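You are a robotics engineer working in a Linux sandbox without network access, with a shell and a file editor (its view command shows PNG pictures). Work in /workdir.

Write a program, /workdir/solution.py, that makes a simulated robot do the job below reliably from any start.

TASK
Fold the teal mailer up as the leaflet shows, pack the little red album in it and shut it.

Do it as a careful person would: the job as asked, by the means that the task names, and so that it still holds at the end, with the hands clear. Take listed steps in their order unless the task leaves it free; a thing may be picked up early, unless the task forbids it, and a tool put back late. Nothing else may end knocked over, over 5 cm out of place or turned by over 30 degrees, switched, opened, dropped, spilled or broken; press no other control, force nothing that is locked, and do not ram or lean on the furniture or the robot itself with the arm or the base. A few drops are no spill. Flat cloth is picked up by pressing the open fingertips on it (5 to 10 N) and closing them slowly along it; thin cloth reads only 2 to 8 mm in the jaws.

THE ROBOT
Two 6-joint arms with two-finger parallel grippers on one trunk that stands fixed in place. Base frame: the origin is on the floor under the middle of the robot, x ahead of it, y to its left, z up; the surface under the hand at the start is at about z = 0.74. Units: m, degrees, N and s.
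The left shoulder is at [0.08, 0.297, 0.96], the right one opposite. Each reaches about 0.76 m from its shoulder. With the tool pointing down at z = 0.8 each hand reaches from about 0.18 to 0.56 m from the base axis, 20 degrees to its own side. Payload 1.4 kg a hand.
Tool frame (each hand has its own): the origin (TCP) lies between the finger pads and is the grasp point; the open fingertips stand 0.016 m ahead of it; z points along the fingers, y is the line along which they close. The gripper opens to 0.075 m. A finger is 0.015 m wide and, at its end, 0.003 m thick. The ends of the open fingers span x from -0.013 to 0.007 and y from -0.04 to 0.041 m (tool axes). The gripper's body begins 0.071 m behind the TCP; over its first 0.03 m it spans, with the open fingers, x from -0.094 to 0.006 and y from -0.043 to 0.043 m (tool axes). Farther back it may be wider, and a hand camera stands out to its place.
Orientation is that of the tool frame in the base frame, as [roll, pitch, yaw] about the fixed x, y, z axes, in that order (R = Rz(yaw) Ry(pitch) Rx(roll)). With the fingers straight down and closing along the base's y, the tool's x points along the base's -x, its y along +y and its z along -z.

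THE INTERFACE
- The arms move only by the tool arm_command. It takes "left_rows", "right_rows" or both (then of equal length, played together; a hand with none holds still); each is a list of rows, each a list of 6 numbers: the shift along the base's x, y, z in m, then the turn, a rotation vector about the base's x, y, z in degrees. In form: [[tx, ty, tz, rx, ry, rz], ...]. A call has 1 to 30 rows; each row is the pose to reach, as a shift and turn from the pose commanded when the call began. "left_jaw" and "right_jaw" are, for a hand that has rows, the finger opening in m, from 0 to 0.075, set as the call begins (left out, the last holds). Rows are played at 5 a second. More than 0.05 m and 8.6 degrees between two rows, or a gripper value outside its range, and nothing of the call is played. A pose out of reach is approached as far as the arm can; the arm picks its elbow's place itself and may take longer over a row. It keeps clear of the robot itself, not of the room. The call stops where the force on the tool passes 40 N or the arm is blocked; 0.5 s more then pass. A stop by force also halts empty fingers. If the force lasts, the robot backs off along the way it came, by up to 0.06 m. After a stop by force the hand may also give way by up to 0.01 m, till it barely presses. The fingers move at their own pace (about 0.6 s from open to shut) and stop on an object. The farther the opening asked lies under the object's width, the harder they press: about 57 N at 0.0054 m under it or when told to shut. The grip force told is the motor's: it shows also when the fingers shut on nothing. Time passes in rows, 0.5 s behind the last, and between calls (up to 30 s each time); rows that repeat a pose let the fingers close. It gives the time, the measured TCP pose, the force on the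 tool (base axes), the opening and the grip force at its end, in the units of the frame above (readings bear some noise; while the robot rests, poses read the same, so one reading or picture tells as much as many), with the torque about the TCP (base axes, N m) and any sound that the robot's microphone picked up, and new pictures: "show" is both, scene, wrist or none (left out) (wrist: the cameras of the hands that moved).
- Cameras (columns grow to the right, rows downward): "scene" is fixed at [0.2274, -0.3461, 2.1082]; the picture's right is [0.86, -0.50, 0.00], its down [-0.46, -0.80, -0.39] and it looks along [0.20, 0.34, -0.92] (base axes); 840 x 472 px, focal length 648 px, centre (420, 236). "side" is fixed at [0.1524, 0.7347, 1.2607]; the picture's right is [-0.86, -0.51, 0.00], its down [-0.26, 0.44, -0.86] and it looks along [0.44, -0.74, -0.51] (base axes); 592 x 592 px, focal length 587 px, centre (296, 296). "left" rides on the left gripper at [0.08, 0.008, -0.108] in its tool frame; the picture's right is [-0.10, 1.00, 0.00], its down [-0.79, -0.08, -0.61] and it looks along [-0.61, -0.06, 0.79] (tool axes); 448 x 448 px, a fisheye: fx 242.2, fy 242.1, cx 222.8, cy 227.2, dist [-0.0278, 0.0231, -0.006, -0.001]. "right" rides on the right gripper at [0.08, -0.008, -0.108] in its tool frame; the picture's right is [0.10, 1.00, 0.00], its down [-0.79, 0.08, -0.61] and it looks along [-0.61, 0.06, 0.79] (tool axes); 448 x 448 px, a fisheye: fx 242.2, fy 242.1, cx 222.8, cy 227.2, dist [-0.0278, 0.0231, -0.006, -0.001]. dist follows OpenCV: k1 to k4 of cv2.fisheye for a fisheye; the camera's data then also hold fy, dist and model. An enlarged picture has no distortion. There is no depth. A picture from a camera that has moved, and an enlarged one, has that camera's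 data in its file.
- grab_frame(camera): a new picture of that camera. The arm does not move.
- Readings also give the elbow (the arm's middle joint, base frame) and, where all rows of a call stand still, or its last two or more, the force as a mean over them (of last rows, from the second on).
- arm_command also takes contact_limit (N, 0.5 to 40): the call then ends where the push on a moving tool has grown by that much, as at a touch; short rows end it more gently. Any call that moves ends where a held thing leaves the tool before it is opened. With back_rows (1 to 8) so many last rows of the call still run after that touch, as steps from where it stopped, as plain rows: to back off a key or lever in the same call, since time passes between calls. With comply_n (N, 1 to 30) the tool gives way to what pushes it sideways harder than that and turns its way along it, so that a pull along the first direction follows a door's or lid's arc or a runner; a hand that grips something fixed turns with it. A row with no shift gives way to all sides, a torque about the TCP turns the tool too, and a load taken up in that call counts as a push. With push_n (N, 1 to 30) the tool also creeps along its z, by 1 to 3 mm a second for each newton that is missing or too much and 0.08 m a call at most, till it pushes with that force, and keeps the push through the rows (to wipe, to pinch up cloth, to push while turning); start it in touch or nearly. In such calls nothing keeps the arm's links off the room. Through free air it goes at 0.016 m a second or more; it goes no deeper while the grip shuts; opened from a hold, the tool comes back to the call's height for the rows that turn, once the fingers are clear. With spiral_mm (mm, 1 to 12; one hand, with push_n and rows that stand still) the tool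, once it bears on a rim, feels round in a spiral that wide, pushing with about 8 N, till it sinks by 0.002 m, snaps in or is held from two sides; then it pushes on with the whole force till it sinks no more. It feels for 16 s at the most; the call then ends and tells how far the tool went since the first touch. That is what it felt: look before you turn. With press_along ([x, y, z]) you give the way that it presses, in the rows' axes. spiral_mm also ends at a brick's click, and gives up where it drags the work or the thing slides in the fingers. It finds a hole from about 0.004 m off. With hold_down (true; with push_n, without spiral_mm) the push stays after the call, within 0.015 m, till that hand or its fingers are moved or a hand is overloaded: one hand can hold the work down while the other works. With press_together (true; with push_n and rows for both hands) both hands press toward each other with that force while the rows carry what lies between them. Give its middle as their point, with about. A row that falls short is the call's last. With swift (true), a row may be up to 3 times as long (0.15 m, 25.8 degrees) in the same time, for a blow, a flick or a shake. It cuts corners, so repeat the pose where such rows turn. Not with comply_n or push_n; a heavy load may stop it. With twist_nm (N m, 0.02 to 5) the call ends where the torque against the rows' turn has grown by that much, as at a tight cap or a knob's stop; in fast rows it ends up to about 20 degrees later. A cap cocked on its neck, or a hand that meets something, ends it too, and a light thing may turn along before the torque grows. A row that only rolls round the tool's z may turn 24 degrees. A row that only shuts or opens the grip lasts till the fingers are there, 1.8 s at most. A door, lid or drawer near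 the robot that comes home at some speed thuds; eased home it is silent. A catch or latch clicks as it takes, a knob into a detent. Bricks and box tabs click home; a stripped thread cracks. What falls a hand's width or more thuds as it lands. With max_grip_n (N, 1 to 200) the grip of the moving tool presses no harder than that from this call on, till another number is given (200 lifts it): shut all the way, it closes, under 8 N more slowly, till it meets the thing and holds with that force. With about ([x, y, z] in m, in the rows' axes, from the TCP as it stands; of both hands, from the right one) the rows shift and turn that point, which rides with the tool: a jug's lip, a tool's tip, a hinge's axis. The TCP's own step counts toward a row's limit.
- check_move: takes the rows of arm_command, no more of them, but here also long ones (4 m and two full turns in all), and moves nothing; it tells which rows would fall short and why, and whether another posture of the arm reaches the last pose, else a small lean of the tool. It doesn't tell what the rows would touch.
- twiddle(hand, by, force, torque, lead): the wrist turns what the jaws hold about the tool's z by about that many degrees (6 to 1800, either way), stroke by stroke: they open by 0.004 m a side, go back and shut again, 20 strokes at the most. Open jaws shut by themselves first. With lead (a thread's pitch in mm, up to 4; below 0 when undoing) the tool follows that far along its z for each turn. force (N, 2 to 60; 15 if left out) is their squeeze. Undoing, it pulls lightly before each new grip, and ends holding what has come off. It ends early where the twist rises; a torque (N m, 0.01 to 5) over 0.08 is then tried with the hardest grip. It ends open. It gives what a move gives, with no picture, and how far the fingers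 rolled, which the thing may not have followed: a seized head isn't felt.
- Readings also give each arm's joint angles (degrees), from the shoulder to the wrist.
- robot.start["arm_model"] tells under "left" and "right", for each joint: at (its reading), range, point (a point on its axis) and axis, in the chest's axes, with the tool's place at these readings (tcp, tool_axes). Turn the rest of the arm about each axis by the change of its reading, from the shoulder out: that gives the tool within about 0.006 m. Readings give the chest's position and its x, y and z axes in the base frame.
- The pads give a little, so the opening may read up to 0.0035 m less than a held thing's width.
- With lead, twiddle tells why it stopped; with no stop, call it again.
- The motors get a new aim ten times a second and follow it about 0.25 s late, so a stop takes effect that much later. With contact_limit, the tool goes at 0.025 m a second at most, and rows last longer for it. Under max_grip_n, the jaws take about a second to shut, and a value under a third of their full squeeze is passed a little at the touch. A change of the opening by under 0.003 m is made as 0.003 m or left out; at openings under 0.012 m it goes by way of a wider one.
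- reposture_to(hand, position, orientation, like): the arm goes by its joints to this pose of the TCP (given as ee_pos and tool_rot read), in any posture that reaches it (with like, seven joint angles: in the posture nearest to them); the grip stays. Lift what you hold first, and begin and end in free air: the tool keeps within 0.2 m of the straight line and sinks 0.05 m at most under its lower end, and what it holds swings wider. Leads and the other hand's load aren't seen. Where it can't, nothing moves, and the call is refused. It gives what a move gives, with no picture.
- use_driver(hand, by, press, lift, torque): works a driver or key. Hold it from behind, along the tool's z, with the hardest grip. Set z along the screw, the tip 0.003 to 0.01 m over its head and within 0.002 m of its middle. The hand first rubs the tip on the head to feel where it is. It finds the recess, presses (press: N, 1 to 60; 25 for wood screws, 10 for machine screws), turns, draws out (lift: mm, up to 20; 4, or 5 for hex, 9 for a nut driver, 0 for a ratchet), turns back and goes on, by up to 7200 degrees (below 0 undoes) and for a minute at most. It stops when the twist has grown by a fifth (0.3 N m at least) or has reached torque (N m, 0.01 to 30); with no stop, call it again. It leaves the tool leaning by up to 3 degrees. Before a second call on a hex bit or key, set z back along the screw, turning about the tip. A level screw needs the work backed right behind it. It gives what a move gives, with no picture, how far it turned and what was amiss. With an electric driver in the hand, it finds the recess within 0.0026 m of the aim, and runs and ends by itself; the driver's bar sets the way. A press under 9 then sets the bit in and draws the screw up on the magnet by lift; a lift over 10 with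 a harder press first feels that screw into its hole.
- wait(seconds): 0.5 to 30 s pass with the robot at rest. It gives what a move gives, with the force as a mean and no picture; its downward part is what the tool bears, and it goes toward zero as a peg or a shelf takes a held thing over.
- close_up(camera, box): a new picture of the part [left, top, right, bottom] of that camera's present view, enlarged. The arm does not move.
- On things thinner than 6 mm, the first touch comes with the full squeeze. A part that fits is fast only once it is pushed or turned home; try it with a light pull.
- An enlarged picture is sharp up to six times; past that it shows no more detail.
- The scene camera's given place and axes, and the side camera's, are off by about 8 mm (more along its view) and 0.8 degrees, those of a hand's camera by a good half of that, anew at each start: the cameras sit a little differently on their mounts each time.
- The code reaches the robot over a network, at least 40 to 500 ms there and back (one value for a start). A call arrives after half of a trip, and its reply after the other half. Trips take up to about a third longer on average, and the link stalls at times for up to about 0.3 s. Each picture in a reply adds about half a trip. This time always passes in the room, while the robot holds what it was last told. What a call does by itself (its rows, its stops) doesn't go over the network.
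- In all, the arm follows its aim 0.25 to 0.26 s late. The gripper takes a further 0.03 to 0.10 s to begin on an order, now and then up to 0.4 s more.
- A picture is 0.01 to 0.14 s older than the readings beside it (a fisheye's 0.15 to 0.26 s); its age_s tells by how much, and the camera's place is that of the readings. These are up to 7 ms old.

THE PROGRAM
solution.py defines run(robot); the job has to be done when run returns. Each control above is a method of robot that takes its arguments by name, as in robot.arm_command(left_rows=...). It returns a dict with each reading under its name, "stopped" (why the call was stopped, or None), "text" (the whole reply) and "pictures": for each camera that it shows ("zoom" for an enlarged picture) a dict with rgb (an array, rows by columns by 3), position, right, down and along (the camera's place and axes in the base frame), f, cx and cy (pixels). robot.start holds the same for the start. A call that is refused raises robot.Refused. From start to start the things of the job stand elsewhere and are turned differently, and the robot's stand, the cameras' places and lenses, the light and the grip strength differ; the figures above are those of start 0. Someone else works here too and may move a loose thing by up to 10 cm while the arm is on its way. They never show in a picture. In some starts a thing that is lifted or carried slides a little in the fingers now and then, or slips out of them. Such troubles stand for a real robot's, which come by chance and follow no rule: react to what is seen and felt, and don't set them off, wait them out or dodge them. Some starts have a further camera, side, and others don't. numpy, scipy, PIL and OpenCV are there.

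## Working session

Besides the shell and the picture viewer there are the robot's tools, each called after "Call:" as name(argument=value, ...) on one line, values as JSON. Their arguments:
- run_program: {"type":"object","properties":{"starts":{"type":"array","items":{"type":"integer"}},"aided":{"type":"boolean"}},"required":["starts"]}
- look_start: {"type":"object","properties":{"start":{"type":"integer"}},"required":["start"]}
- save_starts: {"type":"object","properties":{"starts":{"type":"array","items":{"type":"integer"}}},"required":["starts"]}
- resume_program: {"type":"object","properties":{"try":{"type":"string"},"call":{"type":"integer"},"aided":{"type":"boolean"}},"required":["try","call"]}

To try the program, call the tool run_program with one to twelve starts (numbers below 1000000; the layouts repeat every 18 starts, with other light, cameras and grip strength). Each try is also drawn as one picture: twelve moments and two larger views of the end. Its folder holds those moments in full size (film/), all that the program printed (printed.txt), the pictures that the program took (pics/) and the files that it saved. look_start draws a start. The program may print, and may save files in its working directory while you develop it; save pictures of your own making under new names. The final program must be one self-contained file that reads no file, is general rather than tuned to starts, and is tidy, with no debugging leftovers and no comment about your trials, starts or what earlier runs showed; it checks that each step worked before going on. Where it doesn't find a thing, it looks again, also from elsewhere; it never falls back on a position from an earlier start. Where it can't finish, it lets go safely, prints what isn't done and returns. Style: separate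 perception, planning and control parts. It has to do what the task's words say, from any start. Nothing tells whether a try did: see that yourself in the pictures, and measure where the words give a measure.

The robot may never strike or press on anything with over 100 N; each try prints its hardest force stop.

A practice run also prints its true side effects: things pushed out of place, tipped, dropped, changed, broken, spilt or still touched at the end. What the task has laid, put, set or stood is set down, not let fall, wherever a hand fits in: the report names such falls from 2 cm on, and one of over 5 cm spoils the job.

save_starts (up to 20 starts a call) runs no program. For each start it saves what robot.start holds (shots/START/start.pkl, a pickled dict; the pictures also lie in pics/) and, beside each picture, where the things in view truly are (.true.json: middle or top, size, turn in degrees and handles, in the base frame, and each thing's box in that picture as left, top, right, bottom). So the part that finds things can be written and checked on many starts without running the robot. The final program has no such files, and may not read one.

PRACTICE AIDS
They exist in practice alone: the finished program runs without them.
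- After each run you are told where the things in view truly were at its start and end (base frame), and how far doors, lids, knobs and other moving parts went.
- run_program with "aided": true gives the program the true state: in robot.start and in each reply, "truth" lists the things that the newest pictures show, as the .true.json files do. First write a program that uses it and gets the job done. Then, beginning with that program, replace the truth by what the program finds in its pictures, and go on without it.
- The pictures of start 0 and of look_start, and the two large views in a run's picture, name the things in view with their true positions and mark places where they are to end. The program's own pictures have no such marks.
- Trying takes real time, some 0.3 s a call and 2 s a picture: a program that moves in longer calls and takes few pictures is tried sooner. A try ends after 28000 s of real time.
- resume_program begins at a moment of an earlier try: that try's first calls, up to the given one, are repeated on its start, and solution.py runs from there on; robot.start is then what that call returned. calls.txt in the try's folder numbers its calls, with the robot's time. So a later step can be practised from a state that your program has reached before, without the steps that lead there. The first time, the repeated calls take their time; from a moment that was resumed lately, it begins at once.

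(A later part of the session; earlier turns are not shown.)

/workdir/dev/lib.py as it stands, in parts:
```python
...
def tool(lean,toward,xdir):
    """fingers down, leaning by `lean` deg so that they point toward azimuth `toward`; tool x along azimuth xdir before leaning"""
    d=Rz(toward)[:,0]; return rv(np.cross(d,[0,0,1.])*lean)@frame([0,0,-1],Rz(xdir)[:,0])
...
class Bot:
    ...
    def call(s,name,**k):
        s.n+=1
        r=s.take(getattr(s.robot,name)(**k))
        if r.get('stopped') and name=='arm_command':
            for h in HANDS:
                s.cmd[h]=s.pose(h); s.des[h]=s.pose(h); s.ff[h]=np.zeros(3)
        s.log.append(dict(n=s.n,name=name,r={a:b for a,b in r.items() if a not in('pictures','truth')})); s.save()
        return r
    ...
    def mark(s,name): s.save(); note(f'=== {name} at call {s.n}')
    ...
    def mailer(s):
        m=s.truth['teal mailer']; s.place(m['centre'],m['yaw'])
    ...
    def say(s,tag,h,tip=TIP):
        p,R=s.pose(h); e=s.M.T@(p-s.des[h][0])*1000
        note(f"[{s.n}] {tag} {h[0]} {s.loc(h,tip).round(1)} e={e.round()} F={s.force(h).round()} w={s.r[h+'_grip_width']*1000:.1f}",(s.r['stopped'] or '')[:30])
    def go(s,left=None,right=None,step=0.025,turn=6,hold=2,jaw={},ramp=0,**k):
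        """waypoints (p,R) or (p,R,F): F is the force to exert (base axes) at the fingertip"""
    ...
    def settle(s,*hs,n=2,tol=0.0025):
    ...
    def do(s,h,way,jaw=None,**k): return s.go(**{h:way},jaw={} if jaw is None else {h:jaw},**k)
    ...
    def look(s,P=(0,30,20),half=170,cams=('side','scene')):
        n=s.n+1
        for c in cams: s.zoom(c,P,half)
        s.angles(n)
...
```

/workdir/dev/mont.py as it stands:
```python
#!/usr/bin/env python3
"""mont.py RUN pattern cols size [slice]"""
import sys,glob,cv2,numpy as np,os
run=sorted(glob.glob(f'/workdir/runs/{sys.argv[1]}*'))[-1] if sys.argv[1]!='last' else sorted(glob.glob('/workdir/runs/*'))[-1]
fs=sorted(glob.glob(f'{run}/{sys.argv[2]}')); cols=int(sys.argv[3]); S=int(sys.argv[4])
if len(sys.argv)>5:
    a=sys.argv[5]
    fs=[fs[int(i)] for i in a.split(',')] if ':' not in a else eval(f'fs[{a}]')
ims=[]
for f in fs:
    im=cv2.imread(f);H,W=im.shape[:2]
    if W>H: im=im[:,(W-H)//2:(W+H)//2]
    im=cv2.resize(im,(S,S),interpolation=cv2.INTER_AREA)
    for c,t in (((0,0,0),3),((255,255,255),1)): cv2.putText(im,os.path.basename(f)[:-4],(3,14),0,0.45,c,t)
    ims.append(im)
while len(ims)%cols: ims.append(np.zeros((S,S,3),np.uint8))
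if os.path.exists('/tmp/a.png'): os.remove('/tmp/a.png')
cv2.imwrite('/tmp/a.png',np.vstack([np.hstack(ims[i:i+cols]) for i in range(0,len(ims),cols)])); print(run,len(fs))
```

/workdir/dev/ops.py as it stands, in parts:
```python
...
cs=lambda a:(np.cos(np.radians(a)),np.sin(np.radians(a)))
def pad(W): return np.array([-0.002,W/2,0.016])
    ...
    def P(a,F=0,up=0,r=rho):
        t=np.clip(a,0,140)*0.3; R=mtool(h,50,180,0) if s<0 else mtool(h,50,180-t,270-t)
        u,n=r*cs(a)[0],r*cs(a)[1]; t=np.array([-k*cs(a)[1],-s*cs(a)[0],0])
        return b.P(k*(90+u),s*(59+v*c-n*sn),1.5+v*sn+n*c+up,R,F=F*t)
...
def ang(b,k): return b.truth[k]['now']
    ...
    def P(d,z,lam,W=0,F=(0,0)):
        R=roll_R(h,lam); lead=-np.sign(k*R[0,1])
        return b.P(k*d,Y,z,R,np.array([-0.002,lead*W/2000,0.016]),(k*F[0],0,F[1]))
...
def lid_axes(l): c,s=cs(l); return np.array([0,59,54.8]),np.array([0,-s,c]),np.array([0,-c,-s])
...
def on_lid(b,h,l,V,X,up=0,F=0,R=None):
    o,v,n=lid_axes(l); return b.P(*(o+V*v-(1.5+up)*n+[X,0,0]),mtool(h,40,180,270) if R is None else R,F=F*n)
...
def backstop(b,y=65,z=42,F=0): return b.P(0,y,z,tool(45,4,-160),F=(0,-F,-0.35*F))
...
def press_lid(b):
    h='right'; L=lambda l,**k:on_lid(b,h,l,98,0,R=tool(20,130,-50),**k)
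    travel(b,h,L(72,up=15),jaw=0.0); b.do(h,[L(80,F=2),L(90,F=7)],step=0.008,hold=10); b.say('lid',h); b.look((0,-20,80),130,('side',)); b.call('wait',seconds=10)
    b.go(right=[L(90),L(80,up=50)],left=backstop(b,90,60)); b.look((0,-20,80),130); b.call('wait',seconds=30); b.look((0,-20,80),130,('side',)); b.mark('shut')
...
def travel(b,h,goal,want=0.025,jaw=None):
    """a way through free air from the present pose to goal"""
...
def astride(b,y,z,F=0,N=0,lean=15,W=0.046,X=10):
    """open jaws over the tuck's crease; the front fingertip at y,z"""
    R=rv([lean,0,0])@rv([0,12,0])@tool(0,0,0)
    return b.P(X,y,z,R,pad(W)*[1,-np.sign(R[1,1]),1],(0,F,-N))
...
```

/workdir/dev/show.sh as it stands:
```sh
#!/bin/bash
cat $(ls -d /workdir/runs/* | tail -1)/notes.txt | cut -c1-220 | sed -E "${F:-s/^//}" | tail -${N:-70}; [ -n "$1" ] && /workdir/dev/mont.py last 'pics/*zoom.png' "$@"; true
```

```bash
cd /workdir; F='s/ (l|r)(be|fe|iw|ow|wt|lw)=[0-9]+//g;s/array//g;/settle/d' dev/show.sh 6 230 1:
```

```text
    travel right cost 0.4
[296] tip r [ 11.6 -67.4  81.2] e=[ 1.  1. -1.] F=[ 2. -6.  1.] w=46.5 
[296] stop l [-0.9 63.2 41.6] e=[-1. -2. -5.] F=[ 1.  5. -0.] w=0.0 
       bw=90 fw=91 l=69 tf=67 [-2. -7.  1.] 4 0
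[298] tip r [ 14.9 -54.4  82. ] e=[ 5.  1. -2.] F=[ 4. -8.  2.] w=46.7 
[298] stop l [-2.8 66.5 41.5] e=[-3.  1. -5.] F=[ 0.  8. -1.] w=0.0 
       bw=90 fw=91 l=67 tf=85 [-1. -2.  1.] 7 0
[300] tip r [ 18.2 -42.9  85.6] e=[ 8. -3. -0.] F=[  4. -10.   2.] w=46.7 
[300] stop l [-4.8 70.1 41.1] e=[-5.  5. -6.] F=[-0.  9. -1.] w=0.0 
       bw=90 fw=91 l=64 tf=97 [0. 4. 1.] 10 0
   ! 302 ['right hand out of reach, approached as far as the arm can: row 1 (row 1: the arm would meet the other arm; short by 0.013 m and 1.0 degrees)']
[302] tip r [ 18.2 -42.6  85.1] e=[ 8. -3. 13.] F=[ 3. -9.  4.] w=46.7 
[302] stop l [-4.9 70.2 41.1] e=[-5.  5. -6.] F=[ 0.  8. -2.] w=0.0 
       bw=90 fw=91 l=64 tf=98 [0. 4. 1.] 10 0
   ! 304 ['right hand out of reach, approached as far as the arm can: row 1 (row 1: the arm would meet the other arm; short by 0.006 m and 1.0 degrees)']
[304] tip r [ 18.4 -42.5  84.7] e=[ 8.  3. 30.] F=[ 2. -9.  3.] w=46.7 
[304] stop l [-5.  70.1 40.9] e=[-5.  5. -6.] F=[-1.  6. -1.] w=0.0 
       bw=90 fw=91 l=64 tf=99 [0. 4. 1.] 10 0
=== tuck in at call 305
       bw=90 fw=91 l=64 tf=56 [0. 5. 1.] 10 0
=== tuck released at call 308
    travel right cost 0.7
[310] lid r [  8.9 -35.5  78.7] e=[ 8.  4. 23.] F=[-0. -0.  3.] w=0.0 
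       bw=91 fw=91 l=77 tf=56 [0. 0. 1.] 0 0
       bw=91 fw=91 l=76 tf=56 [0. 0. 1.] 0 0
       bw=91 fw=91 l=76 tf=56 [0. 0. 1.] 0 0
=== shut at call 317
/workdir/runs/077_start14 11
```

View /tmp/a.png

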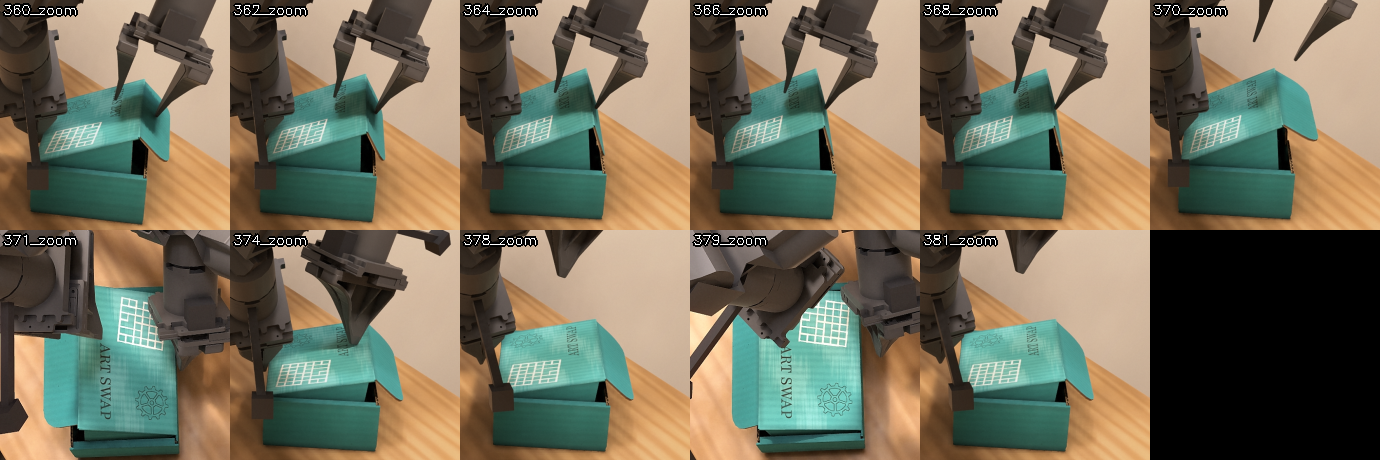

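```bash
cd /workdir; for r in 052 053 054 055 056 057 058 059 060; do d=$(ls -d runs/${r}_*); echo "## $d"; cat $d/notes.txt | sed -E 's/ (l|r)(be|fe|iw|ow|wt)=[0-9]+//g;s/array//g;/settle/d;s/ (bw|fw)=(89|90|91|92)//g;s/ +/ /g' | cut -c1-110 | tail -22; done
```

```text
## runs/052_start14
[233] wing r [ 99. 52.6 121.9] e=[ 1. -6. -3.] F=[ 1. -0. 4.] w=2.3 
 llw=9 rlw=-6 [-7. 7. 3.] -6 1
=== carried at call 236
 llw=102 l=14 rlw=88 [-4. -1. 2.] -5 0
 llw=102 l=37 rlw=88 [-0. -2. 3.] -6 1
 llw=88 l=13 rlw=75 [ -2. -63. 1.] -7 0
=== wings in at call 246
[248] rim l [-94.6 -24.3 33.6] e=[ -5. 0. -23.] F=[-1. 1. 5.] w=2.1 
 llw=28 l=13 rlw=48 [ 69. -72. 60.] 32 89
=== rim at call 249
 llw=27 l=13 rlw=48 [ 0. 0. 60.] 0 89
 llw=27 l=13 rlw=48 [ 0. 0. 60.] 0 89
 llw=27 l=13 rlw=48 [ 0. 0. 60.] 0 89
 ! 260 ["stopped in row 6 (right hand): the force on the tool passed its limit at 51 N (the readings are from 
 llw=28 l=13 rlw=48 [ 0. -1. 60.] 0 89
=== tuck folded at call 262
 ! 263 ["stopped in row 1 (right hand): the arm was blocked (hand on the robot's body); the commanded pose is 
[263] tuck r [ 10.5 -54.7 87.9] e=[0. 0. 0.] F=[ 1. -0. 3.] w=0.0 stopped in row 1 (right hand):
 llw=28 l=12 rlw=48 [ 0. -1. 60.] 0 89
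 ! 266 ["right hand out of reach, approached as far as the arm can: row 1 (row 1: the arm would meet the robot
 llw=28 l=12 rlw=48 [ 0. -2. 60.] 0 88
=== tuck in at call 268
## runs/053_start14
[235] wing l [-92.6 68.6 134.9] e=[ 5. 9. 10.] F=[-1. 2. -0.] w=2.1 
[235] wing r [ 99.1 58.4 124.6] e=[ 1. -1. 0.] F=[-0. 4. 0.] w=2.1 
 llw=6 l=2 rlw=-5 [-5. 8. 2.] -5 1
=== carried at call 238
 llw=98 l=14 rlw=93 [1. 2. 4.] -2 2
 llw=98 l=35 rlw=91 [ 1. -0. 5.] -4 3
=== swung at call 244
 llw=55 l=16 rlw=51 [ 2. -2. 1.] -3 0
 llw=55 l=16 rlw=51 [ 2. -2. 1.] -3 0
=== wings in at call 250
## runs/054_start14
 llw=98 l=34 rlw=84 [0. 5. 8.] -3 5
 llw=98 l=33 rlw=83 [-0. 3. 10.] 1 6
[253] wedge r [ 43.5 -14.7 146. ] e=[-1. 9. 19.] F=[ 2. -3. 6.] w=40.3 
 llw=97 l=37 rlw=85 [-7. -6. 1.] 2 0
 llw=96 l=38 rlw=85 [-8. -5. 1.] 3 0
=== wedge at call 258
 llw=85 l=38 rlw=85 [-9. -0. 1.] 1 0
 llw=88 l=69 rlw=88 [-3. 11. 1.] -6 0
[266] swung r [ 39.4 -44.8 60. ] e=[-5. 2. 4.] F=[-1. -1. 3.] w=31.1 
 llw=89 l=85 rlw=89 [-2. 14. 1.] -5 0
=== tuck entered at call 268
## runs/055_start14
 llw=98 l=38 rlw=85 [-2. -4. 2.] -3 0
 llw=97 l=38 rlw=85 [0. 0. 2.] 1 0
[254] wedge r [ 45.3 -34.4 164.2] e=[ 1. 13. 17.] F=[-0. 3. 6.] w=49.9 
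 llw=98 l=38 rlw=85 tf=10 [-1. -1. 1.] 0 0
[257] wedge r [ 35.6 -15.5 141.9] e=[-8. 19. 24.] F=[ 1. -1. 7.] w=49.9 
 llw=98 l=40 rlw=86 tf=2 [-2. -0. 1.] 0 0
=== tuck bent at call 259
 llw=97 l=40 rlw=86 tf=2 [-2. 1. 1.] 1 0
=== wedge at call 262
 llw=86 l=41 rlw=86 [-1. 5. 1.] -1 0
 llw=88 l=70 rlw=88 [2. 6. 1.] -3 0
[270] swung r [ 41.9 -48. 57.3] e=[-3. -1. 1.] F=[-0. 0. 2.] w=31.1 
 llw=89 l=86 rlw=89 [7. 6. 1.] -1 0
=== tuck entered at call 272
## runs/056_start14
[ -8.1935 40.6829 64.6514 67.3533 -41.4756 79.0347] [ 3.4774 60.8915 53.6755 70.3839 -54.8496 -83.9525]
 l=2 rlw=-5 [-5. 7. 2.] -5 0
## runs/057_start14
[ -8.1935 40.6829 64.6514 67.3533 -41.4756 79.0347] [ 7.469 45.4506 82.6786 56.8097 -54.8503 -83.967 ]
 l=3 [ 3. 10. 1.] -1 0
 l=3 [0. 0. 1.] 0 0
[251] arc l [-69.5 61.2 124.3] e=[-3. 5. 1.] F=[-2. -2. 1.] w=45.1 
 llw=4 l=2 rlw=7 [ 8. -14. 2.] 9 0
[254] clamp l [-64.3 62.2 124.7] e=[-2. 5. 2.] F=[ 0. -1. 0.] w=0.0 
 l=2 rlw=7 [ 7. -14. 2.] 8 0
=== clamped at call 256
 llw=8 l=39 rlw=102 tf=-4 [ -6. -19. 5.] 8 2
=== swung at call 259
 llw=8 l=35 rlw=84 [ -8. -23. 1.] 10 0
## runs/058_start14
 llw=53 l=10 rlw=91 [-1. -0. 1.] -1 0
[250] across l [-66.3 40.3 116.3] e=[-4. -0. -4.] F=[-2. 2. -2.] w=40.3 
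 llw=123 l=10 rlw=89 [-1. 3. 1.] -3 0
[253] clamp l [-66.4 43.6 116.7] e=[-4. -1. -5.] F=[-3. -6. 0.] w=4.1 
 llw=172 l=10 rlw=93 [ 2. -1. 1.] 1 0
=== clamped at call 255
 llw=172 l=38 rlw=98 [ 7. -7. 3.] 1 1
=== swung at call 258
 llw=172 l=35 rlw=84 [ 9. -3. 5.] 4 2
[264] wedge r [ 49.7 -44.7 153.5] e=[ 5. -2. 1.] F=[-1. 4. 2.] w=50.1 
 llw=172 l=34 rlw=84 tf=-9 [-0. 12. 4.] 4 2
[267] wedge r [ 45.2 -32. 126.7] e=[0. 1. 2.] F=[ 1. -4. -1.] w=50.1 
 llw=172 l=35 rlw=84 tf=-8 [-2. 10. 2.] 3 0
=== tuck bent at call 269
 llw=172 l=35 rlw=84 tf=-9 [-3. 6. 2.] 2 0
=== wedge at call 272
 llw=103 l=24 rlw=75 tf=-9 [ 6. -10. 1.] 5 0
=== left off at call 276
 llw=103 l=35 rlw=84 [ 3. -17. 1.] -6 0
[280] swung r [ 39.7 -36.6 70.1] e=[-5. 9. 14.] F=[ 1. -2. 6.] w=31.3 
 llw=103 l=54 rlw=88 tf=-6 [ 0. -6. 1.] -4 0
=== tuck entered at call 282
## runs/059_start14
 llw=27 l=3 rlw=46 [-11. -9. 2.] -14 0
=== twisted at call 244
[247] tuck r [ 22.7 50.8 186.3] e=[ 3. -1. -3.] F=[ 0. -0. 3.] w=2.1 
 llw=26 l=4 rlw=46 tf=69 [ 3. -3. 2.] -1 0
 llw=31 l=3 rlw=46 tf=63 [ -3. -10. 2.] -6 0
 llw=52 rlw=46 tf=34 [-24. -24. 1.] -23 0
=== tuck folded at call 260
## runs/060_start14
 llw=55 rlw=48 [-1. 1. 1.] -5 0
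=== twisted at call 244
[248] tuck r [ 39.9 57. 190.4] e=[ 1. -0. 0.] F=[ 1. -1. 2.] w=2.3 
[248] wall l [-89.4 -19.7 33.8] e=[1. 5. 4.] F=[-0. 1. 7.] w=9.0 
[249] tuck r [ 34.1 112.1 149.1] e=[-5. -3. 3.] F=[ 4. -3. 3.] w=2.1 
 bw=86 llw=55 l=-26 rlw=48 tf=106 [2. 4. 2.] 3 0
 llw=55 rlw=48 tf=58 [1. 5. 2.] 3 0
 llw=55 rlw=48 tf=56 [1. 5. 1.] 3 0
=== tuck folded at call 260
 llw=55 rlw=48 tf=56 [0. 0. 1.] 0 0
 llw=55 rlw=47 tf=56 [16. -8. 1.] 7 0
=== straddled at call 268
 llw=55 l=19 rlw=35 tf=56 [ 19. -34. 1.] 4 0
=== swung at call 271
```

```bash
cd /workdir; python - <<'EOF'
s=open('dev/ops.py').read()
s=s.replace("R=rv([lean,0,0])@rv([0,12,0])@tool(0,0,0)","R=rv([lean,0,0])@rv([0,22,0])@tool(0,0,0)")
s+='''
def tuck_enter4(b):
    h='right'; l=ang(b,'lid'); t=ang(b,'tuck flap'); W=0.042; A=lambda *a,**k:astride(b,*a,lean=22,W=W,X=8,**k); b.shape.update(l=l,tf=t)
    b.do(h,b.P(0,-125,95,rv([0,15,0])@tool(40,90,-30))); b.do('left',backstop(b,67,47)); travel(b,h,A(-66,140),jaw=W); b.settle(h)
    def push(*ws):
        b.go(right=[A(*w) for w in ws],left=[backstop(b,z=47,F=0.7*w[2]) for w in ws],step=0.008); b.say('tip',h,pad(W)); b.say('stop','left'); b.look((0,-20,80),130,('side',))
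    push((-60,120,0),(-54,100,2,1))
    push((-46,84,3,1))
    push((-46,70,3,2))
    push((-48,55,3,3)); b.mark('tuck in')
    b.go(right=[A(-60,60,0,2),A(-72,68),A(-75,110)],left=backstop(b,70,47),step=0.012); b.look((0,-20,80),130); b.mailer(); b.mark('tuck released'); b.shape.update(l=70,tf=100)
'''
s=s.replace("L=lambda l,**k:on_lid(b,h,l,98,0,R=tool(20,130,-50),**k)","L=lambda l,**k:on_lid(b,h,l,90,0,R=tool(20,150,-50),**k)")
s=s.replace("travel(b,h,L(72,up=15),jaw=0.0); b.do(h,[L(80,F=2)","b.do('left',backstop(b,90,60)); travel(b,h,L(72,up=15),jaw=0.0); b.do(h,[L(80,F=2)")
open('dev/ops.py','w').write(s)
EOF
cat > solution.py <<'EOF'
import sys; sys.path.insert(0,'/workdir/dev')
from ops import *
def run(robot):
    b=Bot(robot,('073_start14',309)); tuck_enter4(b); press_lid(b)
EOF
python dev/dry.py 14 | tail
```

```text
call 313: {'l:l': 6}
call 315: {'l:l': 6, 'r:l': 4, 'r:tf': 3}
call 317: {'l:l': 6, 'r:l': 1, 'r:tf': 1}
call 319: {'l:l': 6, 'r:l': 1, 'r:tf': 1}
call 321: {'r:l': 1, 'r:tf': 1}
call 325: hands 15 
call 326: {'r:l': 1, 'r:tf': 2}
call 329: {'r:l': 1, 'r:tf': 2}
dry ok 333 calls
```

Call:
resume_program(try="073_start14", call=309, aided=true)

```text
start 14: the program ran to its end; ended at 764 s after 26 calls; force stops 0; side effects: none; picture: runs/078_start14/film.png
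truly, at the start (base frame, m): teal mailer middle [0.43, 0.047, 0.741], turned -79.0 degrees; little red album middle [0.632, -0.148, 0.751], turned -163.0 degrees; teal mailer inside top [0.434, 0.048, 0.743], turned -79.0 degrees; teal mailer left front ear middle [0.326, 0.145, 0.741], turned to -0.0 degrees (shut 90.0, open 0.0); teal mailer front wall middle [0.347, 0.031, 0.741], turned to 0.0 degrees (shut 90.0, open 0.0); teal mailer left outer wall middle [0.408, 0.165, 0.741], turned to -0.0 degrees (shut 90.0, open 0.0); teal mailer left wall top middle [0.402, 0.194, 0.741], turned to 0.0 degrees (shut 90.0, open 0.0); teal mailer left inner wall middle [0.397, 0.223, 0.741], turned to 0.0 degrees (shut 90.0, open 0.0); teal mailer right front ear middle [0.369, -0.083, 0.741], turned to -0.0 degrees (shut 90.0, open 0.0); teal mailer left back ear middle [0.491, 0.177, 0.741], turned to 0.0 degrees (shut 90.0, open 0.0); teal mailer back wall middle [0.515, 0.063, 0.741], turned to -0.0 degrees (shut 90.0, open 0.0); teal mailer right outer wall middle [0.453, -0.071, 0.741], turned to -0.0 degrees (shut 90.0, open 0.0); teal mailer right wall top middle [0.458, -0.1, 0.741], turned to 0.0 degrees (shut 90.0, open 0.0); teal mailer right back ear middle [0.535, -0.051, 0.741], turned to 0.0 degrees (shut 90.0, open 0.0); teal mailer right inner wall middle [0.464, -0.129, 0.741], turned to 0.0 degrees (shut 90.0, open 0.0); teal mailer left lid wing middle [0.579, 0.178, 0.741], turned to 0.0 degrees (shut 90.0, open 0.0)
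truly, at the end (base frame, m): teal mailer middle [0.428, 0.002, 0.741], turned -71.0 degrees; little red album middle [0.413, 0.006, 0.754], turned 21.0 degrees; teal mailer back wall middle [0.483, 0.021, 0.768], turned to 91.4 degrees (shut 90.0, open 0.0); teal mailer lid middle [0.432, 0.003, 0.814], turned to 68.6 degrees (shut 90.0, open 0.0); teal mailer tuck flap middle [0.363, -0.02, 0.82], turned to 56.8 degrees (shut 90.0, open 0.0); teal mailer left lid wing middle [0.397, 0.079, 0.797], turned to 88.1 degrees (shut 90.0, open 0.0); teal mailer left wall top middle [0.399, 0.087, 0.794], turned to 90.7 degrees (shut 90.0, open 0.0); teal mailer right lid wing middle [0.451, -0.078, 0.797], turned to 88.1 degrees (shut 90.0, open 0.0); teal mailer front wall middle [0.373, -0.017, 0.768], turned to 91.2 degrees (shut 90.0, open 0.0); teal mailer right wall top middle [0.457, -0.084, 0.795], turned to 87.7 degrees (shut 90.0, open 0.0); teal mailer left outer wall middle [0.398, 0.09, 0.768], turned to 89.5 degrees (shut 90.0, open 0.0); teal mailer right inner wall middle [0.456, -0.08, 0.769], turned to 91.6 degrees (shut 90.0, open 0.0); teal mailer right front ear middle [0.426, -0.094, 0.766], turned to 89.5 degrees (shut 90.0, open 0.0); teal mailer right outer wall middle [0.458, -0.087, 0.768], turned to 89.5 degrees (shut 90.0, open 0.0); mailer leaflet middle [0.767, 0.371, 0.873], turned -38.0 degrees
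truly, parts that move: teal mailer left front ear turns from 90 (shut) to 0 (open) degrees: -0 at the start, -0 to -0 on the way, -0 at the end; teal mailer front wall turns from 90 (shut) to 0 (open) degrees: 0 at the start, 0 to 91.5 on the way, 91.2 at the end; teal mailer left outer wall turns from 90 (shut) to 0 (open) degrees: -0 at the start, -0 to 89.5 on the way, 89.5 at the end; teal mailer left wall top turns from 90 (shut) to 0 (open) degrees: 0 at the start, 0 to 90.8 on the way, 90.7 at the end; teal mailer left inner wall turns from 90 (shut) to 0 (open) degrees: 0 at the start, 0 to 88.6 on the way, 88.6 at the end; teal mailer right front ear turns from 90 (shut) to 0 (open) degrees: -0 at the start, -0 to 89.5 on the way, 89.5 at the end; teal mailer left back ear turns from 90 (shut) to 0 (open) degrees: 0 at the start, 0 to 0 on the way, 0 at the end; teal mailer back wall turns from 90 (shut) to 0 (open) degrees: -0 at the start, -0 to 91.5 on the way, 91.4 at the end
```

```bash
cd /workdir; F='s/ (l|r)(be|fe|iw|ow|wt|lw)=[0-9]+//g;s/array//g;/settle/d' dev/show.sh 6 230 1:
```

```text
    travel right cost 0.3
[315] tip r [  7.8 -52.  102.3] e=[-0.  2.  2.] F=[ 0. -2.  3.] w=41.6 
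[315] stop l [-1.6 61.4 42.6] e=[-2. -4. -4.] F=[ 1.  5. -1.] w=0.0 
       bw=91 fw=91 l=49 tf=102 [-4. -8.  1.] 3 0
[317] tip r [  8.1 -47.5  84.6] e=[ 0. -1.  0.] F=[ 0. -6.  2.] w=41.9 
[317] stop l [-1.8 61.7 42.7] e=[-2. -3. -4.] F=[ 2.  5. -2.] w=0.0 
       bw=91 fw=91 l=58 tf=121 [-3. -7.  1.] 3 0
[319] tip r [  9.9 -48.   69.1] e=[ 2. -2. -1.] F=[ 0. -3.  4.] w=41.9 
[319] stop l [-1.9 62.7 42.8] e=[-2. -2. -4.] F=[ 2.  4. -0.] w=0.0 
       bw=91 fw=91 l=63 tf=122 [-3. -7.  1.] 4 0
[321] tip r [  9.5 -44.6  56.7] e=[2. 3. 2.] F=[-1. -4.  5.] w=42.1 
[321] stop l [-2.1 63.  42.8] e=[-2. -2. -4.] F=[ 2.  4. -0.] w=0.0 
       bw=90 fw=91 l=70 tf=129 [-3. -7.  1.] 4 0
=== tuck in at call 322
       bw=90 fw=91 l=65 tf=72 [-3. -6.  1.] 4 0
=== tuck released at call 325
    travel right cost 0.8
[328] lid r [  1.  -31.7  60.6] e=[ 1. -1.  4.] F=[-0. -1. 12.] w=0.0 
       bw=92 fw=92 l=86 tf=50 [0. 0. 1.] 0 0
       bw=91 fw=91 l=69 tf=57 [0. 0. 1.] 0 0
       bw=91 fw=91 l=69 tf=57 [0. 0. 1.] 0 0
=== shut at call 335
/workdir/runs/078_start14 10
```

View /tmp/a.png

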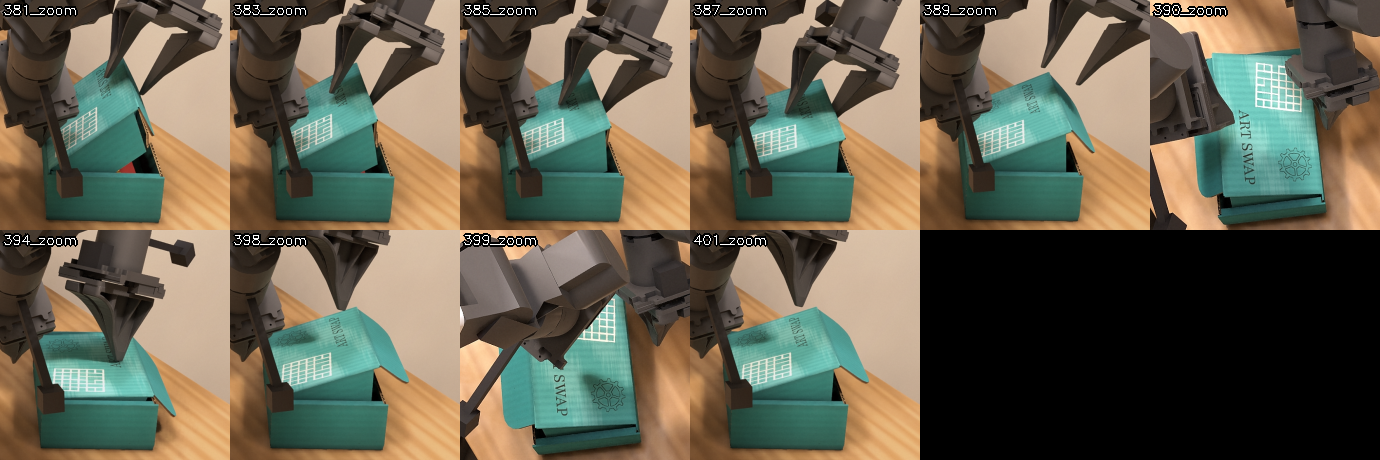

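```bash
cd /workdir; cat >> dev/ops.py <<'EOF'
def tuck_home(b):
    h='right'; W=0.042; A=lambda y,z,F,N,lean:astride(b,y,z,F,N,lean=lean,W=W,X=8)
    def push(*ws):
        b.go(right=[A(*w) for w in ws],left=[backstop(b,z=47,F=0.7*w[2]) for w in ws],step=0.008,turn=4); b.say('tip',h,pad(W)); b.say('stop','left'); b.look((0,-20,80),130,('side',))
    push((-52,62,3,4,14))
    push((-58,58,2,5,7))
    push((-68,56,0,8,2)); b.mark('tuck in')
    b.go(right=[A(-68,60,0,0,2),A(-75,110,0,0,2)],left=backstop(b,80,47),step=0.012); b.look((0,-20,80),130); b.call('wait',seconds=30); b.look((0,-20,80),130); b.mailer(); b.mark('tuck released')
EOF
cat > solution.py <<'EOF'
import sys; sys.path.insert(0,'/workdir/dev')
from ops import *
def run(robot):
    b=Bot(robot,('078_start14',320)); tuck_home(b)
EOF
python dev/dry.py 14 | tail
```

```text
call 321: {'l:l': 6, 'r:l': 1, 'r:tf': 1}
call 323: {'l:l': 6, 'r:l': 0, 'r:tf': 0}
call 325: {'l:l': 6, 'r:l': 1, 'r:tf': 1}
call 327: {'r:l': 0, 'r:tf': 0}
dry ok 332 calls
```

Call:
resume_program(try="078_start14", call=320, aided=true)

```text
start 14: the program ran to its end; ended at 745 s after 12 calls; force stops 0; side effects: swap box flap is still touched; picture: runs/079_start14/film.png
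truly, at the start (base frame, m): teal mailer middle [0.43, 0.047, 0.741], turned -79.0 degrees; little red album middle [0.632, -0.148, 0.751], turned -163.0 degrees; teal mailer inside top [0.434, 0.048, 0.743], turned -79.0 degrees; teal mailer left front ear middle [0.326, 0.145, 0.741], turned to -0.0 degrees (shut 90.0, open 0.0); teal mailer front wall middle [0.347, 0.031, 0.741], turned to 0.0 degrees (shut 90.0, open 0.0); teal mailer left outer wall middle [0.408, 0.165, 0.741], turned to -0.0 degrees (shut 90.0, open 0.0); teal mailer left wall top middle [0.402, 0.194, 0.741], turned to 0.0 degrees (shut 90.0, open 0.0); teal mailer left inner wall middle [0.397, 0.223, 0.741], turned to 0.0 degrees (shut 90.0, open 0.0); teal mailer right front ear middle [0.369, -0.083, 0.741], turned to -0.0 degrees (shut 90.0, open 0.0); teal mailer left back ear middle [0.491, 0.177, 0.741], turned to 0.0 degrees (shut 90.0, open 0.0); teal mailer back wall middle [0.515, 0.063, 0.741], turned to -0.0 degrees (shut 90.0, open 0.0); teal mailer right outer wall middle [0.453, -0.071, 0.741], turned to -0.0 degrees (shut 90.0, open 0.0); teal mailer right wall top middle [0.458, -0.1, 0.741], turned to 0.0 degrees (shut 90.0, open 0.0); teal mailer right back ear middle [0.535, -0.051, 0.741], turned to 0.0 degrees (shut 90.0, open 0.0); teal mailer right inner wall middle [0.464, -0.129, 0.741], turned to 0.0 degrees (shut 90.0, open 0.0); teal mailer left lid wing middle [0.579, 0.178, 0.741], turned to 0.0 degrees (shut 90.0, open 0.0)
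truly, at the end (base frame, m): teal mailer middle [0.417, -0.002, 0.741], turned -71.0 degrees; little red album middle [0.402, 0.002, 0.754], turned 21.0 degrees; teal mailer tuck flap middle [0.369, -0.018, 0.848], turned to 76.3 degrees (shut 90.0, open 0.0); teal mailer back wall middle [0.473, 0.017, 0.768], turned to 90.2 degrees (shut 90.0, open 0.0); teal mailer lid middle [0.429, 0.002, 0.829], turned to 53.4 degrees (shut 90.0, open 0.0); teal mailer right lid wing middle [0.443, -0.081, 0.814], turned to 87.5 degrees (shut 90.0, open 0.0); teal mailer front wall middle [0.361, -0.021, 0.768], turned to 90.5 degrees (shut 90.0, open 0.0); teal mailer right wall top middle [0.446, -0.088, 0.795], turned to 87.6 degrees (shut 90.0, open 0.0); teal mailer left lid wing middle [0.391, 0.076, 0.814], turned to 87.5 degrees (shut 90.0, open 0.0); teal mailer left wall top middle [0.388, 0.083, 0.794], turned to 90.7 degrees (shut 90.0, open 0.0); teal mailer right front ear middle [0.415, -0.098, 0.766], turned to 89.5 degrees (shut 90.0, open 0.0); teal mailer right inner wall middle [0.445, -0.084, 0.769], turned to 91.6 degrees (shut 90.0, open 0.0); teal mailer right outer wall middle [0.447, -0.091, 0.768], turned to 89.5 degrees (shut 90.0, open 0.0); teal mailer left outer wall middle [0.387, 0.087, 0.768], turned to 89.5 degrees (shut 90.0, open 0.0); mailer leaflet middle [0.767, 0.371, 0.873], turned -38.0 degrees
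truly, parts that move: teal mailer left front ear turns from 90 (shut) to 0 (open) degrees: -0 at the start, -0 to -0 on the way, -0 at the end; teal mailer front wall turns from 90 (shut) to 0 (open) degrees: 0 at the start, 0 to 90.6 on the way, 90.5 at the end; teal mailer left outer wall turns from 90 (shut) to 0 (open) degrees: -0 at the start, -0 to 89.5 on the way, 89.5 at the end; teal mailer left wall top turns from 90 (shut) to 0 (open) degrees: 0 at the start, 0 to 90.8 on the way, 90.7 at the end; teal mailer left inner wall turns from 90 (shut) to 0 (open) degrees: 0 at the start, 0 to 88.6 on the way, 88.6 at the end; teal mailer right front ear turns from 90 (shut) to 0 (open) degrees: -0 at the start, -0 to 89.5 on the way, 89.5 at the end; teal mailer left back ear turns from 90 (shut) to 0 (open) degrees: 0 at the start, 0 to 0 on the way, 0 at the end; teal mailer back wall turns from 90 (shut) to 0 (open) degrees: -0 at the start, -0 to 90.6 on the way, 90.2 at the end
```

```bash
cd /workdir; F='s/ (l|r)(be|fe|iw|ow|wt|lw)=[0-9]+//g;s/array//g;/settle/d' dev/show.sh 6 230 1:
```

```text
[321] tip r [  8.8 -42.7  65.2] e=[1. 9. 4.] F=[ 1. -7.  6.] w=42.3 
[321] stop l [-2.3 64.4 42.9] e=[-2. -1. -4.] F=[ 1.  4. -2.] w=0.0 
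       bw=90 fw=91 l=67 tf=131 [-3. -4.  1.] 4 0
[323] tip r [  8.4 -39.5  71.2] e=[ 0. 17. 15.] F=[ 1. -7. 10.] w=42.8 
[323] stop l [-2.7 68.2 43. ] e=[-3.  3. -4.] F=[ 2.  4. -3.] w=0.0 
       bw=90 fw=91 l=67 tf=131 [-3. -4.  5.] 4 3
[325] tip r [  8.7 -40.6  73.3] e=[ 0. 26. 20.] F=[ 1. -6. 13.] w=43.5 
[325] stop l [-3.  70.  43.2] e=[-3.  4. -4.] F=[ 1.  1. -2.] w=0.0 
       bw=90 fw=91 l=67 tf=130 [-4. -4.  5.] 4 4
=== tuck in at call 326
   ! 327 ['stopped in row 9 (right hand): the held thing left the tool; the commanded pose is now the measured one']
       bw=90 fw=91 l=53 tf=77 [ -2. -17.   1.] 4 0
       bw=90 fw=90 l=53 tf=76 [ -2. -17.   1.] 4 0
=== tuck released at call 332
/workdir/runs/079_start14 7
```

View /tmp/a.png

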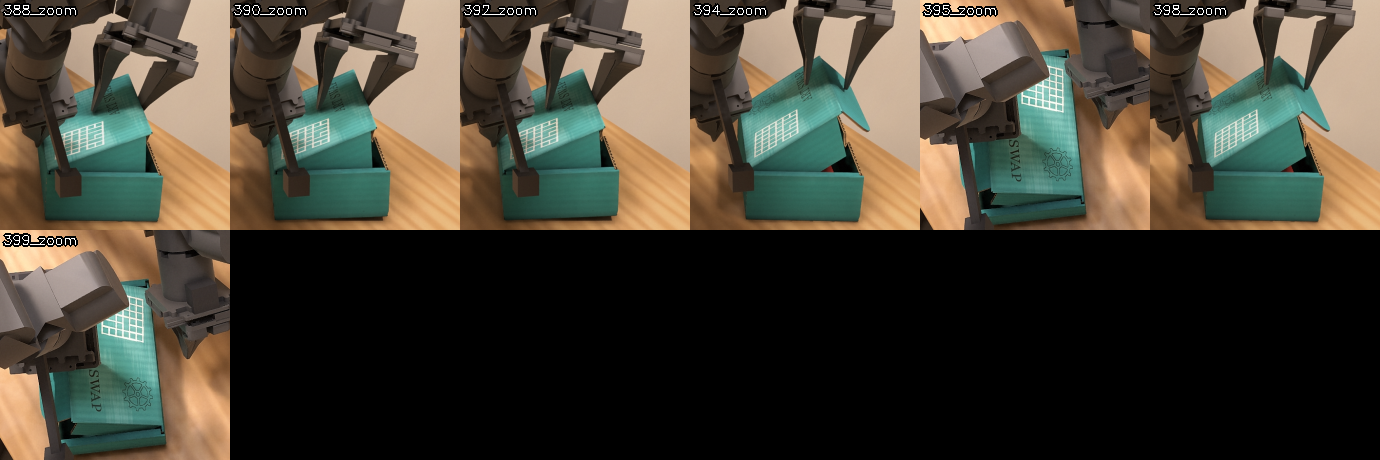

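```bash
cd /workdir; cat >> dev/ops.py <<'EOF'
def corner(b,l,t,F=0,N=0,lean=22,W=0.034,X=8,off=(0,0)):
    o,v,n=lid_axes(l); d=v*cs(t)[0]+n*cs(t)[1]; m=-v*cs(t)[1]+n*cs(t)[0]
    s=W*1000*cs(lean+90-l)[1]/cs(t)[1]; p=o+114.4*v-1.5*(n+m)/(1+m@n)+s*d
    return astride(b,p[1]+off[0],p[2]+off[1]+2,F*m[1]+N*n[1],-F*m[2]-N*n[2],lean,W,X)
def tuck_enter5(b):
    h='right'; b.look((0,-20,80),130); b.mailer(); W=0.034; C=lambda *a,**k:corner(b,*a,**k)
    def push(*ws):
        b.go(right=[C(*w) for w in ws],left=[backstop(b,68,47,F=0.7*w[2]) for w in ws],step=0.008); b.say('tip',h,pad(W)); b.say('stop','left'); b.look((0,-20,80),130,('side',))
    b.do(h,C(47,75,off=(-4,6)),jaw=W)
    push((47,75,0),(50,95,2,1),(58,110,4,1))
    push((66,112,4.5,1.5))
    push((73,108,5,2))
    push((80,100,5,3)); b.mark('tuck in')
    b.go(right=[C(80,95,0,3,off=(-8,0))],jaw=dict(right=0.05),left=backstop(b,70,47)); b.look((0,-20,80),130,('side',))
    b.go(right=C(80,95,off=(-20,40)),left=backstop(b,90,60)); b.look((0,-20,80),130); b.mailer(); b.mark('tuck released'); b.shape.update(l=70,tf=100)
EOF
cat > solution.py <<'EOF'
import sys; sys.path.insert(0,'/workdir/dev')
from ops import *
def run(robot):
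    b=Bot(robot,('078_start14',314)); tuck_enter5(b); press_lid(b)
EOF
python dev/dry.py 14 | tail; grep -n "" runs/078_start14/calls.txt | sed -n 312,317p | cut -c1-150
```

```text
call 318: {'r:l': 5, 'r:tf': 5}
call 320: {'r:l': 1, 'r:tf': 2}
call 322: {'r:l': 1, 'r:tf': 0}
call 324: {'r:l': 1, 'r:tf': 1}
call 326: {'r:l': 1, 'r:tf': 1}
call 328: {'r:tf': 5}
call 332: hands 15 
call 333: {'r:l': 1, 'r:tf': 2}
call 336: {'r:l': 1, 'r:tf': 2}
dry ok 340 calls
312:312 695.9 s arm_command
313:313 697.2 s arm_command
314:314 698.5 s arm_command
315:315 700.8 s arm_command
316:316 701.0 s close_up
317:317 702.8 s arm_command
```

Call:
resume_program(try="078_start14", call=314, aided=true)

```text
start 14: the program ran to its end; ended at 767 s after 26 calls; force stops 0; side effects: none; picture: runs/080_start14/film.png
truly, at the start (base frame, m): teal mailer middle [0.43, 0.047, 0.741], turned -79.0 degrees; little red album middle [0.632, -0.148, 0.751], turned -163.0 degrees; teal mailer inside top [0.434, 0.048, 0.743], turned -79.0 degrees; teal mailer left front ear middle [0.326, 0.145, 0.741], turned to -0.0 degrees (shut 90.0, open 0.0); teal mailer front wall middle [0.347, 0.031, 0.741], turned to 0.0 degrees (shut 90.0, open 0.0); teal mailer left outer wall middle [0.408, 0.165, 0.741], turned to -0.0 degrees (shut 90.0, open 0.0); teal mailer left wall top middle [0.402, 0.194, 0.741], turned to 0.0 degrees (shut 90.0, open 0.0); teal mailer left inner wall middle [0.397, 0.223, 0.741], turned to 0.0 degrees (shut 90.0, open 0.0); teal mailer right front ear middle [0.369, -0.083, 0.741], turned to -0.0 degrees (shut 90.0, open 0.0); teal mailer left back ear middle [0.491, 0.177, 0.741], turned to 0.0 degrees (shut 90.0, open 0.0); teal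 mailer back wall middle [0.515, 0.063, 0.741], turned to -0.0 degrees (shut 90.0, open 0.0); teal mailer right outer wall middle [0.453, -0.071, 0.741], turned to -0.0 degrees (shut 90.0, open 0.0); teal mailer right wall top middle [0.458, -0.1, 0.741], turned to 0.0 degrees (shut 90.0, open 0.0); teal mailer right back ear middle [0.535, -0.051, 0.741], turned to 0.0 degrees (shut 90.0, open 0.0); teal mailer right inner wall middle [0.464, -0.129, 0.741], turned to 0.0 degrees (shut 90.0, open 0.0); teal mailer left lid wing middle [0.579, 0.178, 0.741], turned to 0.0 degrees (shut 90.0, open 0.0)
truly, at the end (base frame, m): teal mailer middle [0.417, 0.0, 0.741], turned -71.0 degrees; little red album middle [0.401, 0.003, 0.754], turned 21.0 degrees; teal mailer back wall middle [0.472, 0.019, 0.768], turned to 90.9 degrees (shut 90.0, open 0.0); teal mailer lid middle [0.418, 0.0, 0.792], turned to 91.4 degrees (shut 90.0, open 0.0); teal mailer left wall top middle [0.387, 0.085, 0.794], turned to 90.7 degrees (shut 90.0, open 0.0); teal mailer left lid wing middle [0.39, 0.077, 0.773], turned to 88.8 degrees (shut 90.0, open 0.0); teal mailer left inner wall middle [0.388, 0.081, 0.768], turned to 88.5 degrees (shut 90.0, open 0.0); teal mailer left outer wall middle [0.386, 0.088, 0.768], turned to 89.5 degrees (shut 90.0, open 0.0); teal mailer tuck flap middle [0.364, -0.019, 0.767], turned to 88.1 degrees (shut 90.0, open 0.0); teal mailer front wall middle [0.361, -0.02, 0.768], turned to 89.6 degrees (shut 90.0, open 0.0); teal mailer right wall top middle [0.447, -0.086, 0.795], turned to 87.7 degrees (shut 90.0, open 0.0); teal mailer right lid wing middle [0.444, -0.078, 0.773], turned to 88.8 degrees (shut 90.0, open 0.0); teal mailer right inner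 wall middle [0.446, -0.082, 0.769], turned to 91.6 degrees (shut 90.0, open 0.0); teal mailer right outer wall middle [0.448, -0.089, 0.768], turned to 89.5 degrees (shut 90.0, open 0.0); teal mailer right front ear middle [0.415, -0.096, 0.767], turned to 89.5 degrees (shut 90.0, open 0.0); mailer leaflet middle [0.767, 0.371, 0.873], turned -38.0 degrees
truly, parts that move: teal mailer left front ear turns from 90 (shut) to 0 (open) degrees: -0 at the start, -0 to -0 on the way, -0 at the end; teal mailer front wall turns from 90 (shut) to 0 (open) degrees: 0 at the start, 0 to 90.6 on the way, 89.6 at the end; teal mailer left outer wall turns from 90 (shut) to 0 (open) degrees: -0 at the start, -0 to 89.5 on the way, 89.5 at the end; teal mailer left wall top turns from 90 (shut) to 0 (open) degrees: 0 at the start, 0 to 90.8 on the way, 90.7 at the end; teal mailer left inner wall turns from 90 (shut) to 0 (open) degrees: 0 at the start, 0 to 88.5 on the way, 88.5 at the end; teal mailer right front ear turns from 90 (shut) to 0 (open) degrees: -0 at the start, -0 to 89.5 on the way, 89.5 at the end; teal mailer left back ear turns from 90 (shut) to 0 (open) degrees: 0 at the start, 0 to 0 on the way, 0 at the end; teal mailer back wall turns from 90 (shut) to 0 (open) degrees: -0 at the start, -0 to 90.9 on the way, 90.9 at the end
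```

```bash
cd /workdir; F='s/ (l|r)(be|fe|iw|ow|wt|lw)=[0-9]+//g;s/array//g;/settle/d' dev/show.sh 6 230 1:
```

```text
       bw=91 fw=91 l=47 tf=70 [-4. -9.  1.] 3 0
[318] tip r [  9.  -42.6  93. ] e=[1. 2. 2.] F=[-0. -4.  3.] w=33.8 
[318] stop l [-1.1 66.6 44.4] e=[-1. -1. -3.] F=[ 1.  5. -1.] w=0.0 
       bw=91 fw=91 l=54 tf=117 [-2. -2.  1.] 1 0
[320] tip r [  9.  -43.9  82.1] e=[1. 4. 3.] F=[ 0. -4.  2.] w=33.8 
[320] stop l [-1.1 66.6 44.3] e=[-1. -1. -3.] F=[1. 5. 1.] w=0.0 
       bw=91 fw=91 l=60 tf=121 [-2. -2.  1.] 1 0
[322] tip r [  8.5 -43.8  74.9] e=[1. 7. 5.] F=[ 1. -4.  5.] w=33.8 
[322] stop l [-1.1 66.5 44.2] e=[-1. -2. -3.] F=[-0.  4. -1.] w=0.0 
       bw=91 fw=91 l=62 tf=124 [-2. -2.  1.] 1 0
[324] tip r [  8.7 -43.9  67. ] e=[ 1. 11.  7.] F=[ 0. -4.  7.] w=34.0 
[324] stop l [-1.2 66.5 44.2] e=[-1. -2. -3.] F=[ 1.  5. -0.] w=0.0 
       bw=91 fw=91 l=67 tf=127 [-2. -2.  1.] 1 0
=== tuck in at call 325
       bw=91 fw=90 l=70 tf=102 [-0. -7.  1.] 1 0
       bw=91 fw=90 l=70 tf=102 [-0. -7.  1.] 1 0
=== tuck released at call 330
    travel right cost 0.8
[333] lid r [  3.9 -33.4  53.1] e=[ 4. -2. -3.] F=[-0. -0.  9.] w=0.0 
       bw=91 fw=90 l=91 tf=88 [0. 0. 1.] 0 0
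       bw=91 fw=90 l=91 tf=88 [0. 0. 1.] 0 0
       bw=91 fw=90 l=91 tf=88 [0. 0. 1.] 0 0
=== shut at call 340
/workdir/runs/080_start14 12
```

View /tmp/a.png

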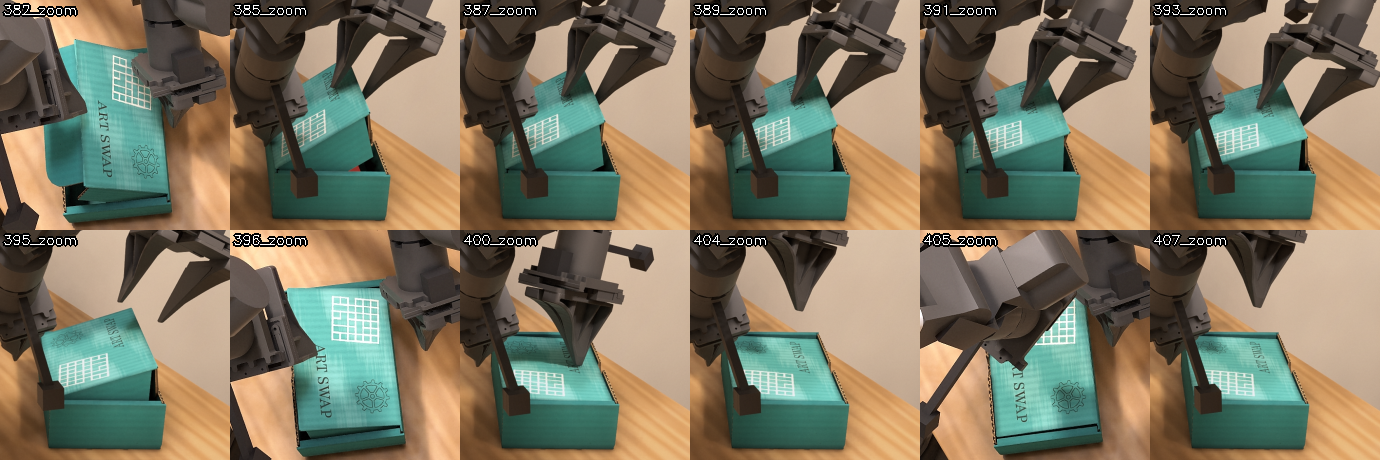

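```bash
cd /workdir; python - <<'EOF'
import cv2,numpy as np
ims=[cv2.resize(cv2.imread(f'shots/{i}/pics/000_scene.png'),(400,225),interpolation=cv2.INTER_AREA) for i in range(18)]
for i,m in enumerate(ims): cv2.putText(m,str(i),(3,16),0,0.6,(255,255,255),2)
ims+= [np.zeros_like(ims[0])]*2
cv2.imwrite('/tmp/a.png',np.vstack([np.hstack(ims[i:i+4]) for i in range(0,20,4)]))
EOF
ls shots/0 shots/0/pics; for i in $(seq 0 17); do ls shots/$i/pics | grep -c side.png; done | tr '\n' ' '
```

```text
shots/0:
pics
start.pkl

shots/0/pics:
000_left.json
000_left.png
000_left.true.json
000_right.json
000_right.png
000_right.true.json
000_scene.json
000_scene.png
000_scene.true.json
000_side.json
000_side.png
000_side.true.json
1 1 1 1 1 1 1 1 1 1 1 1 1 1 1 1 1 1 
```

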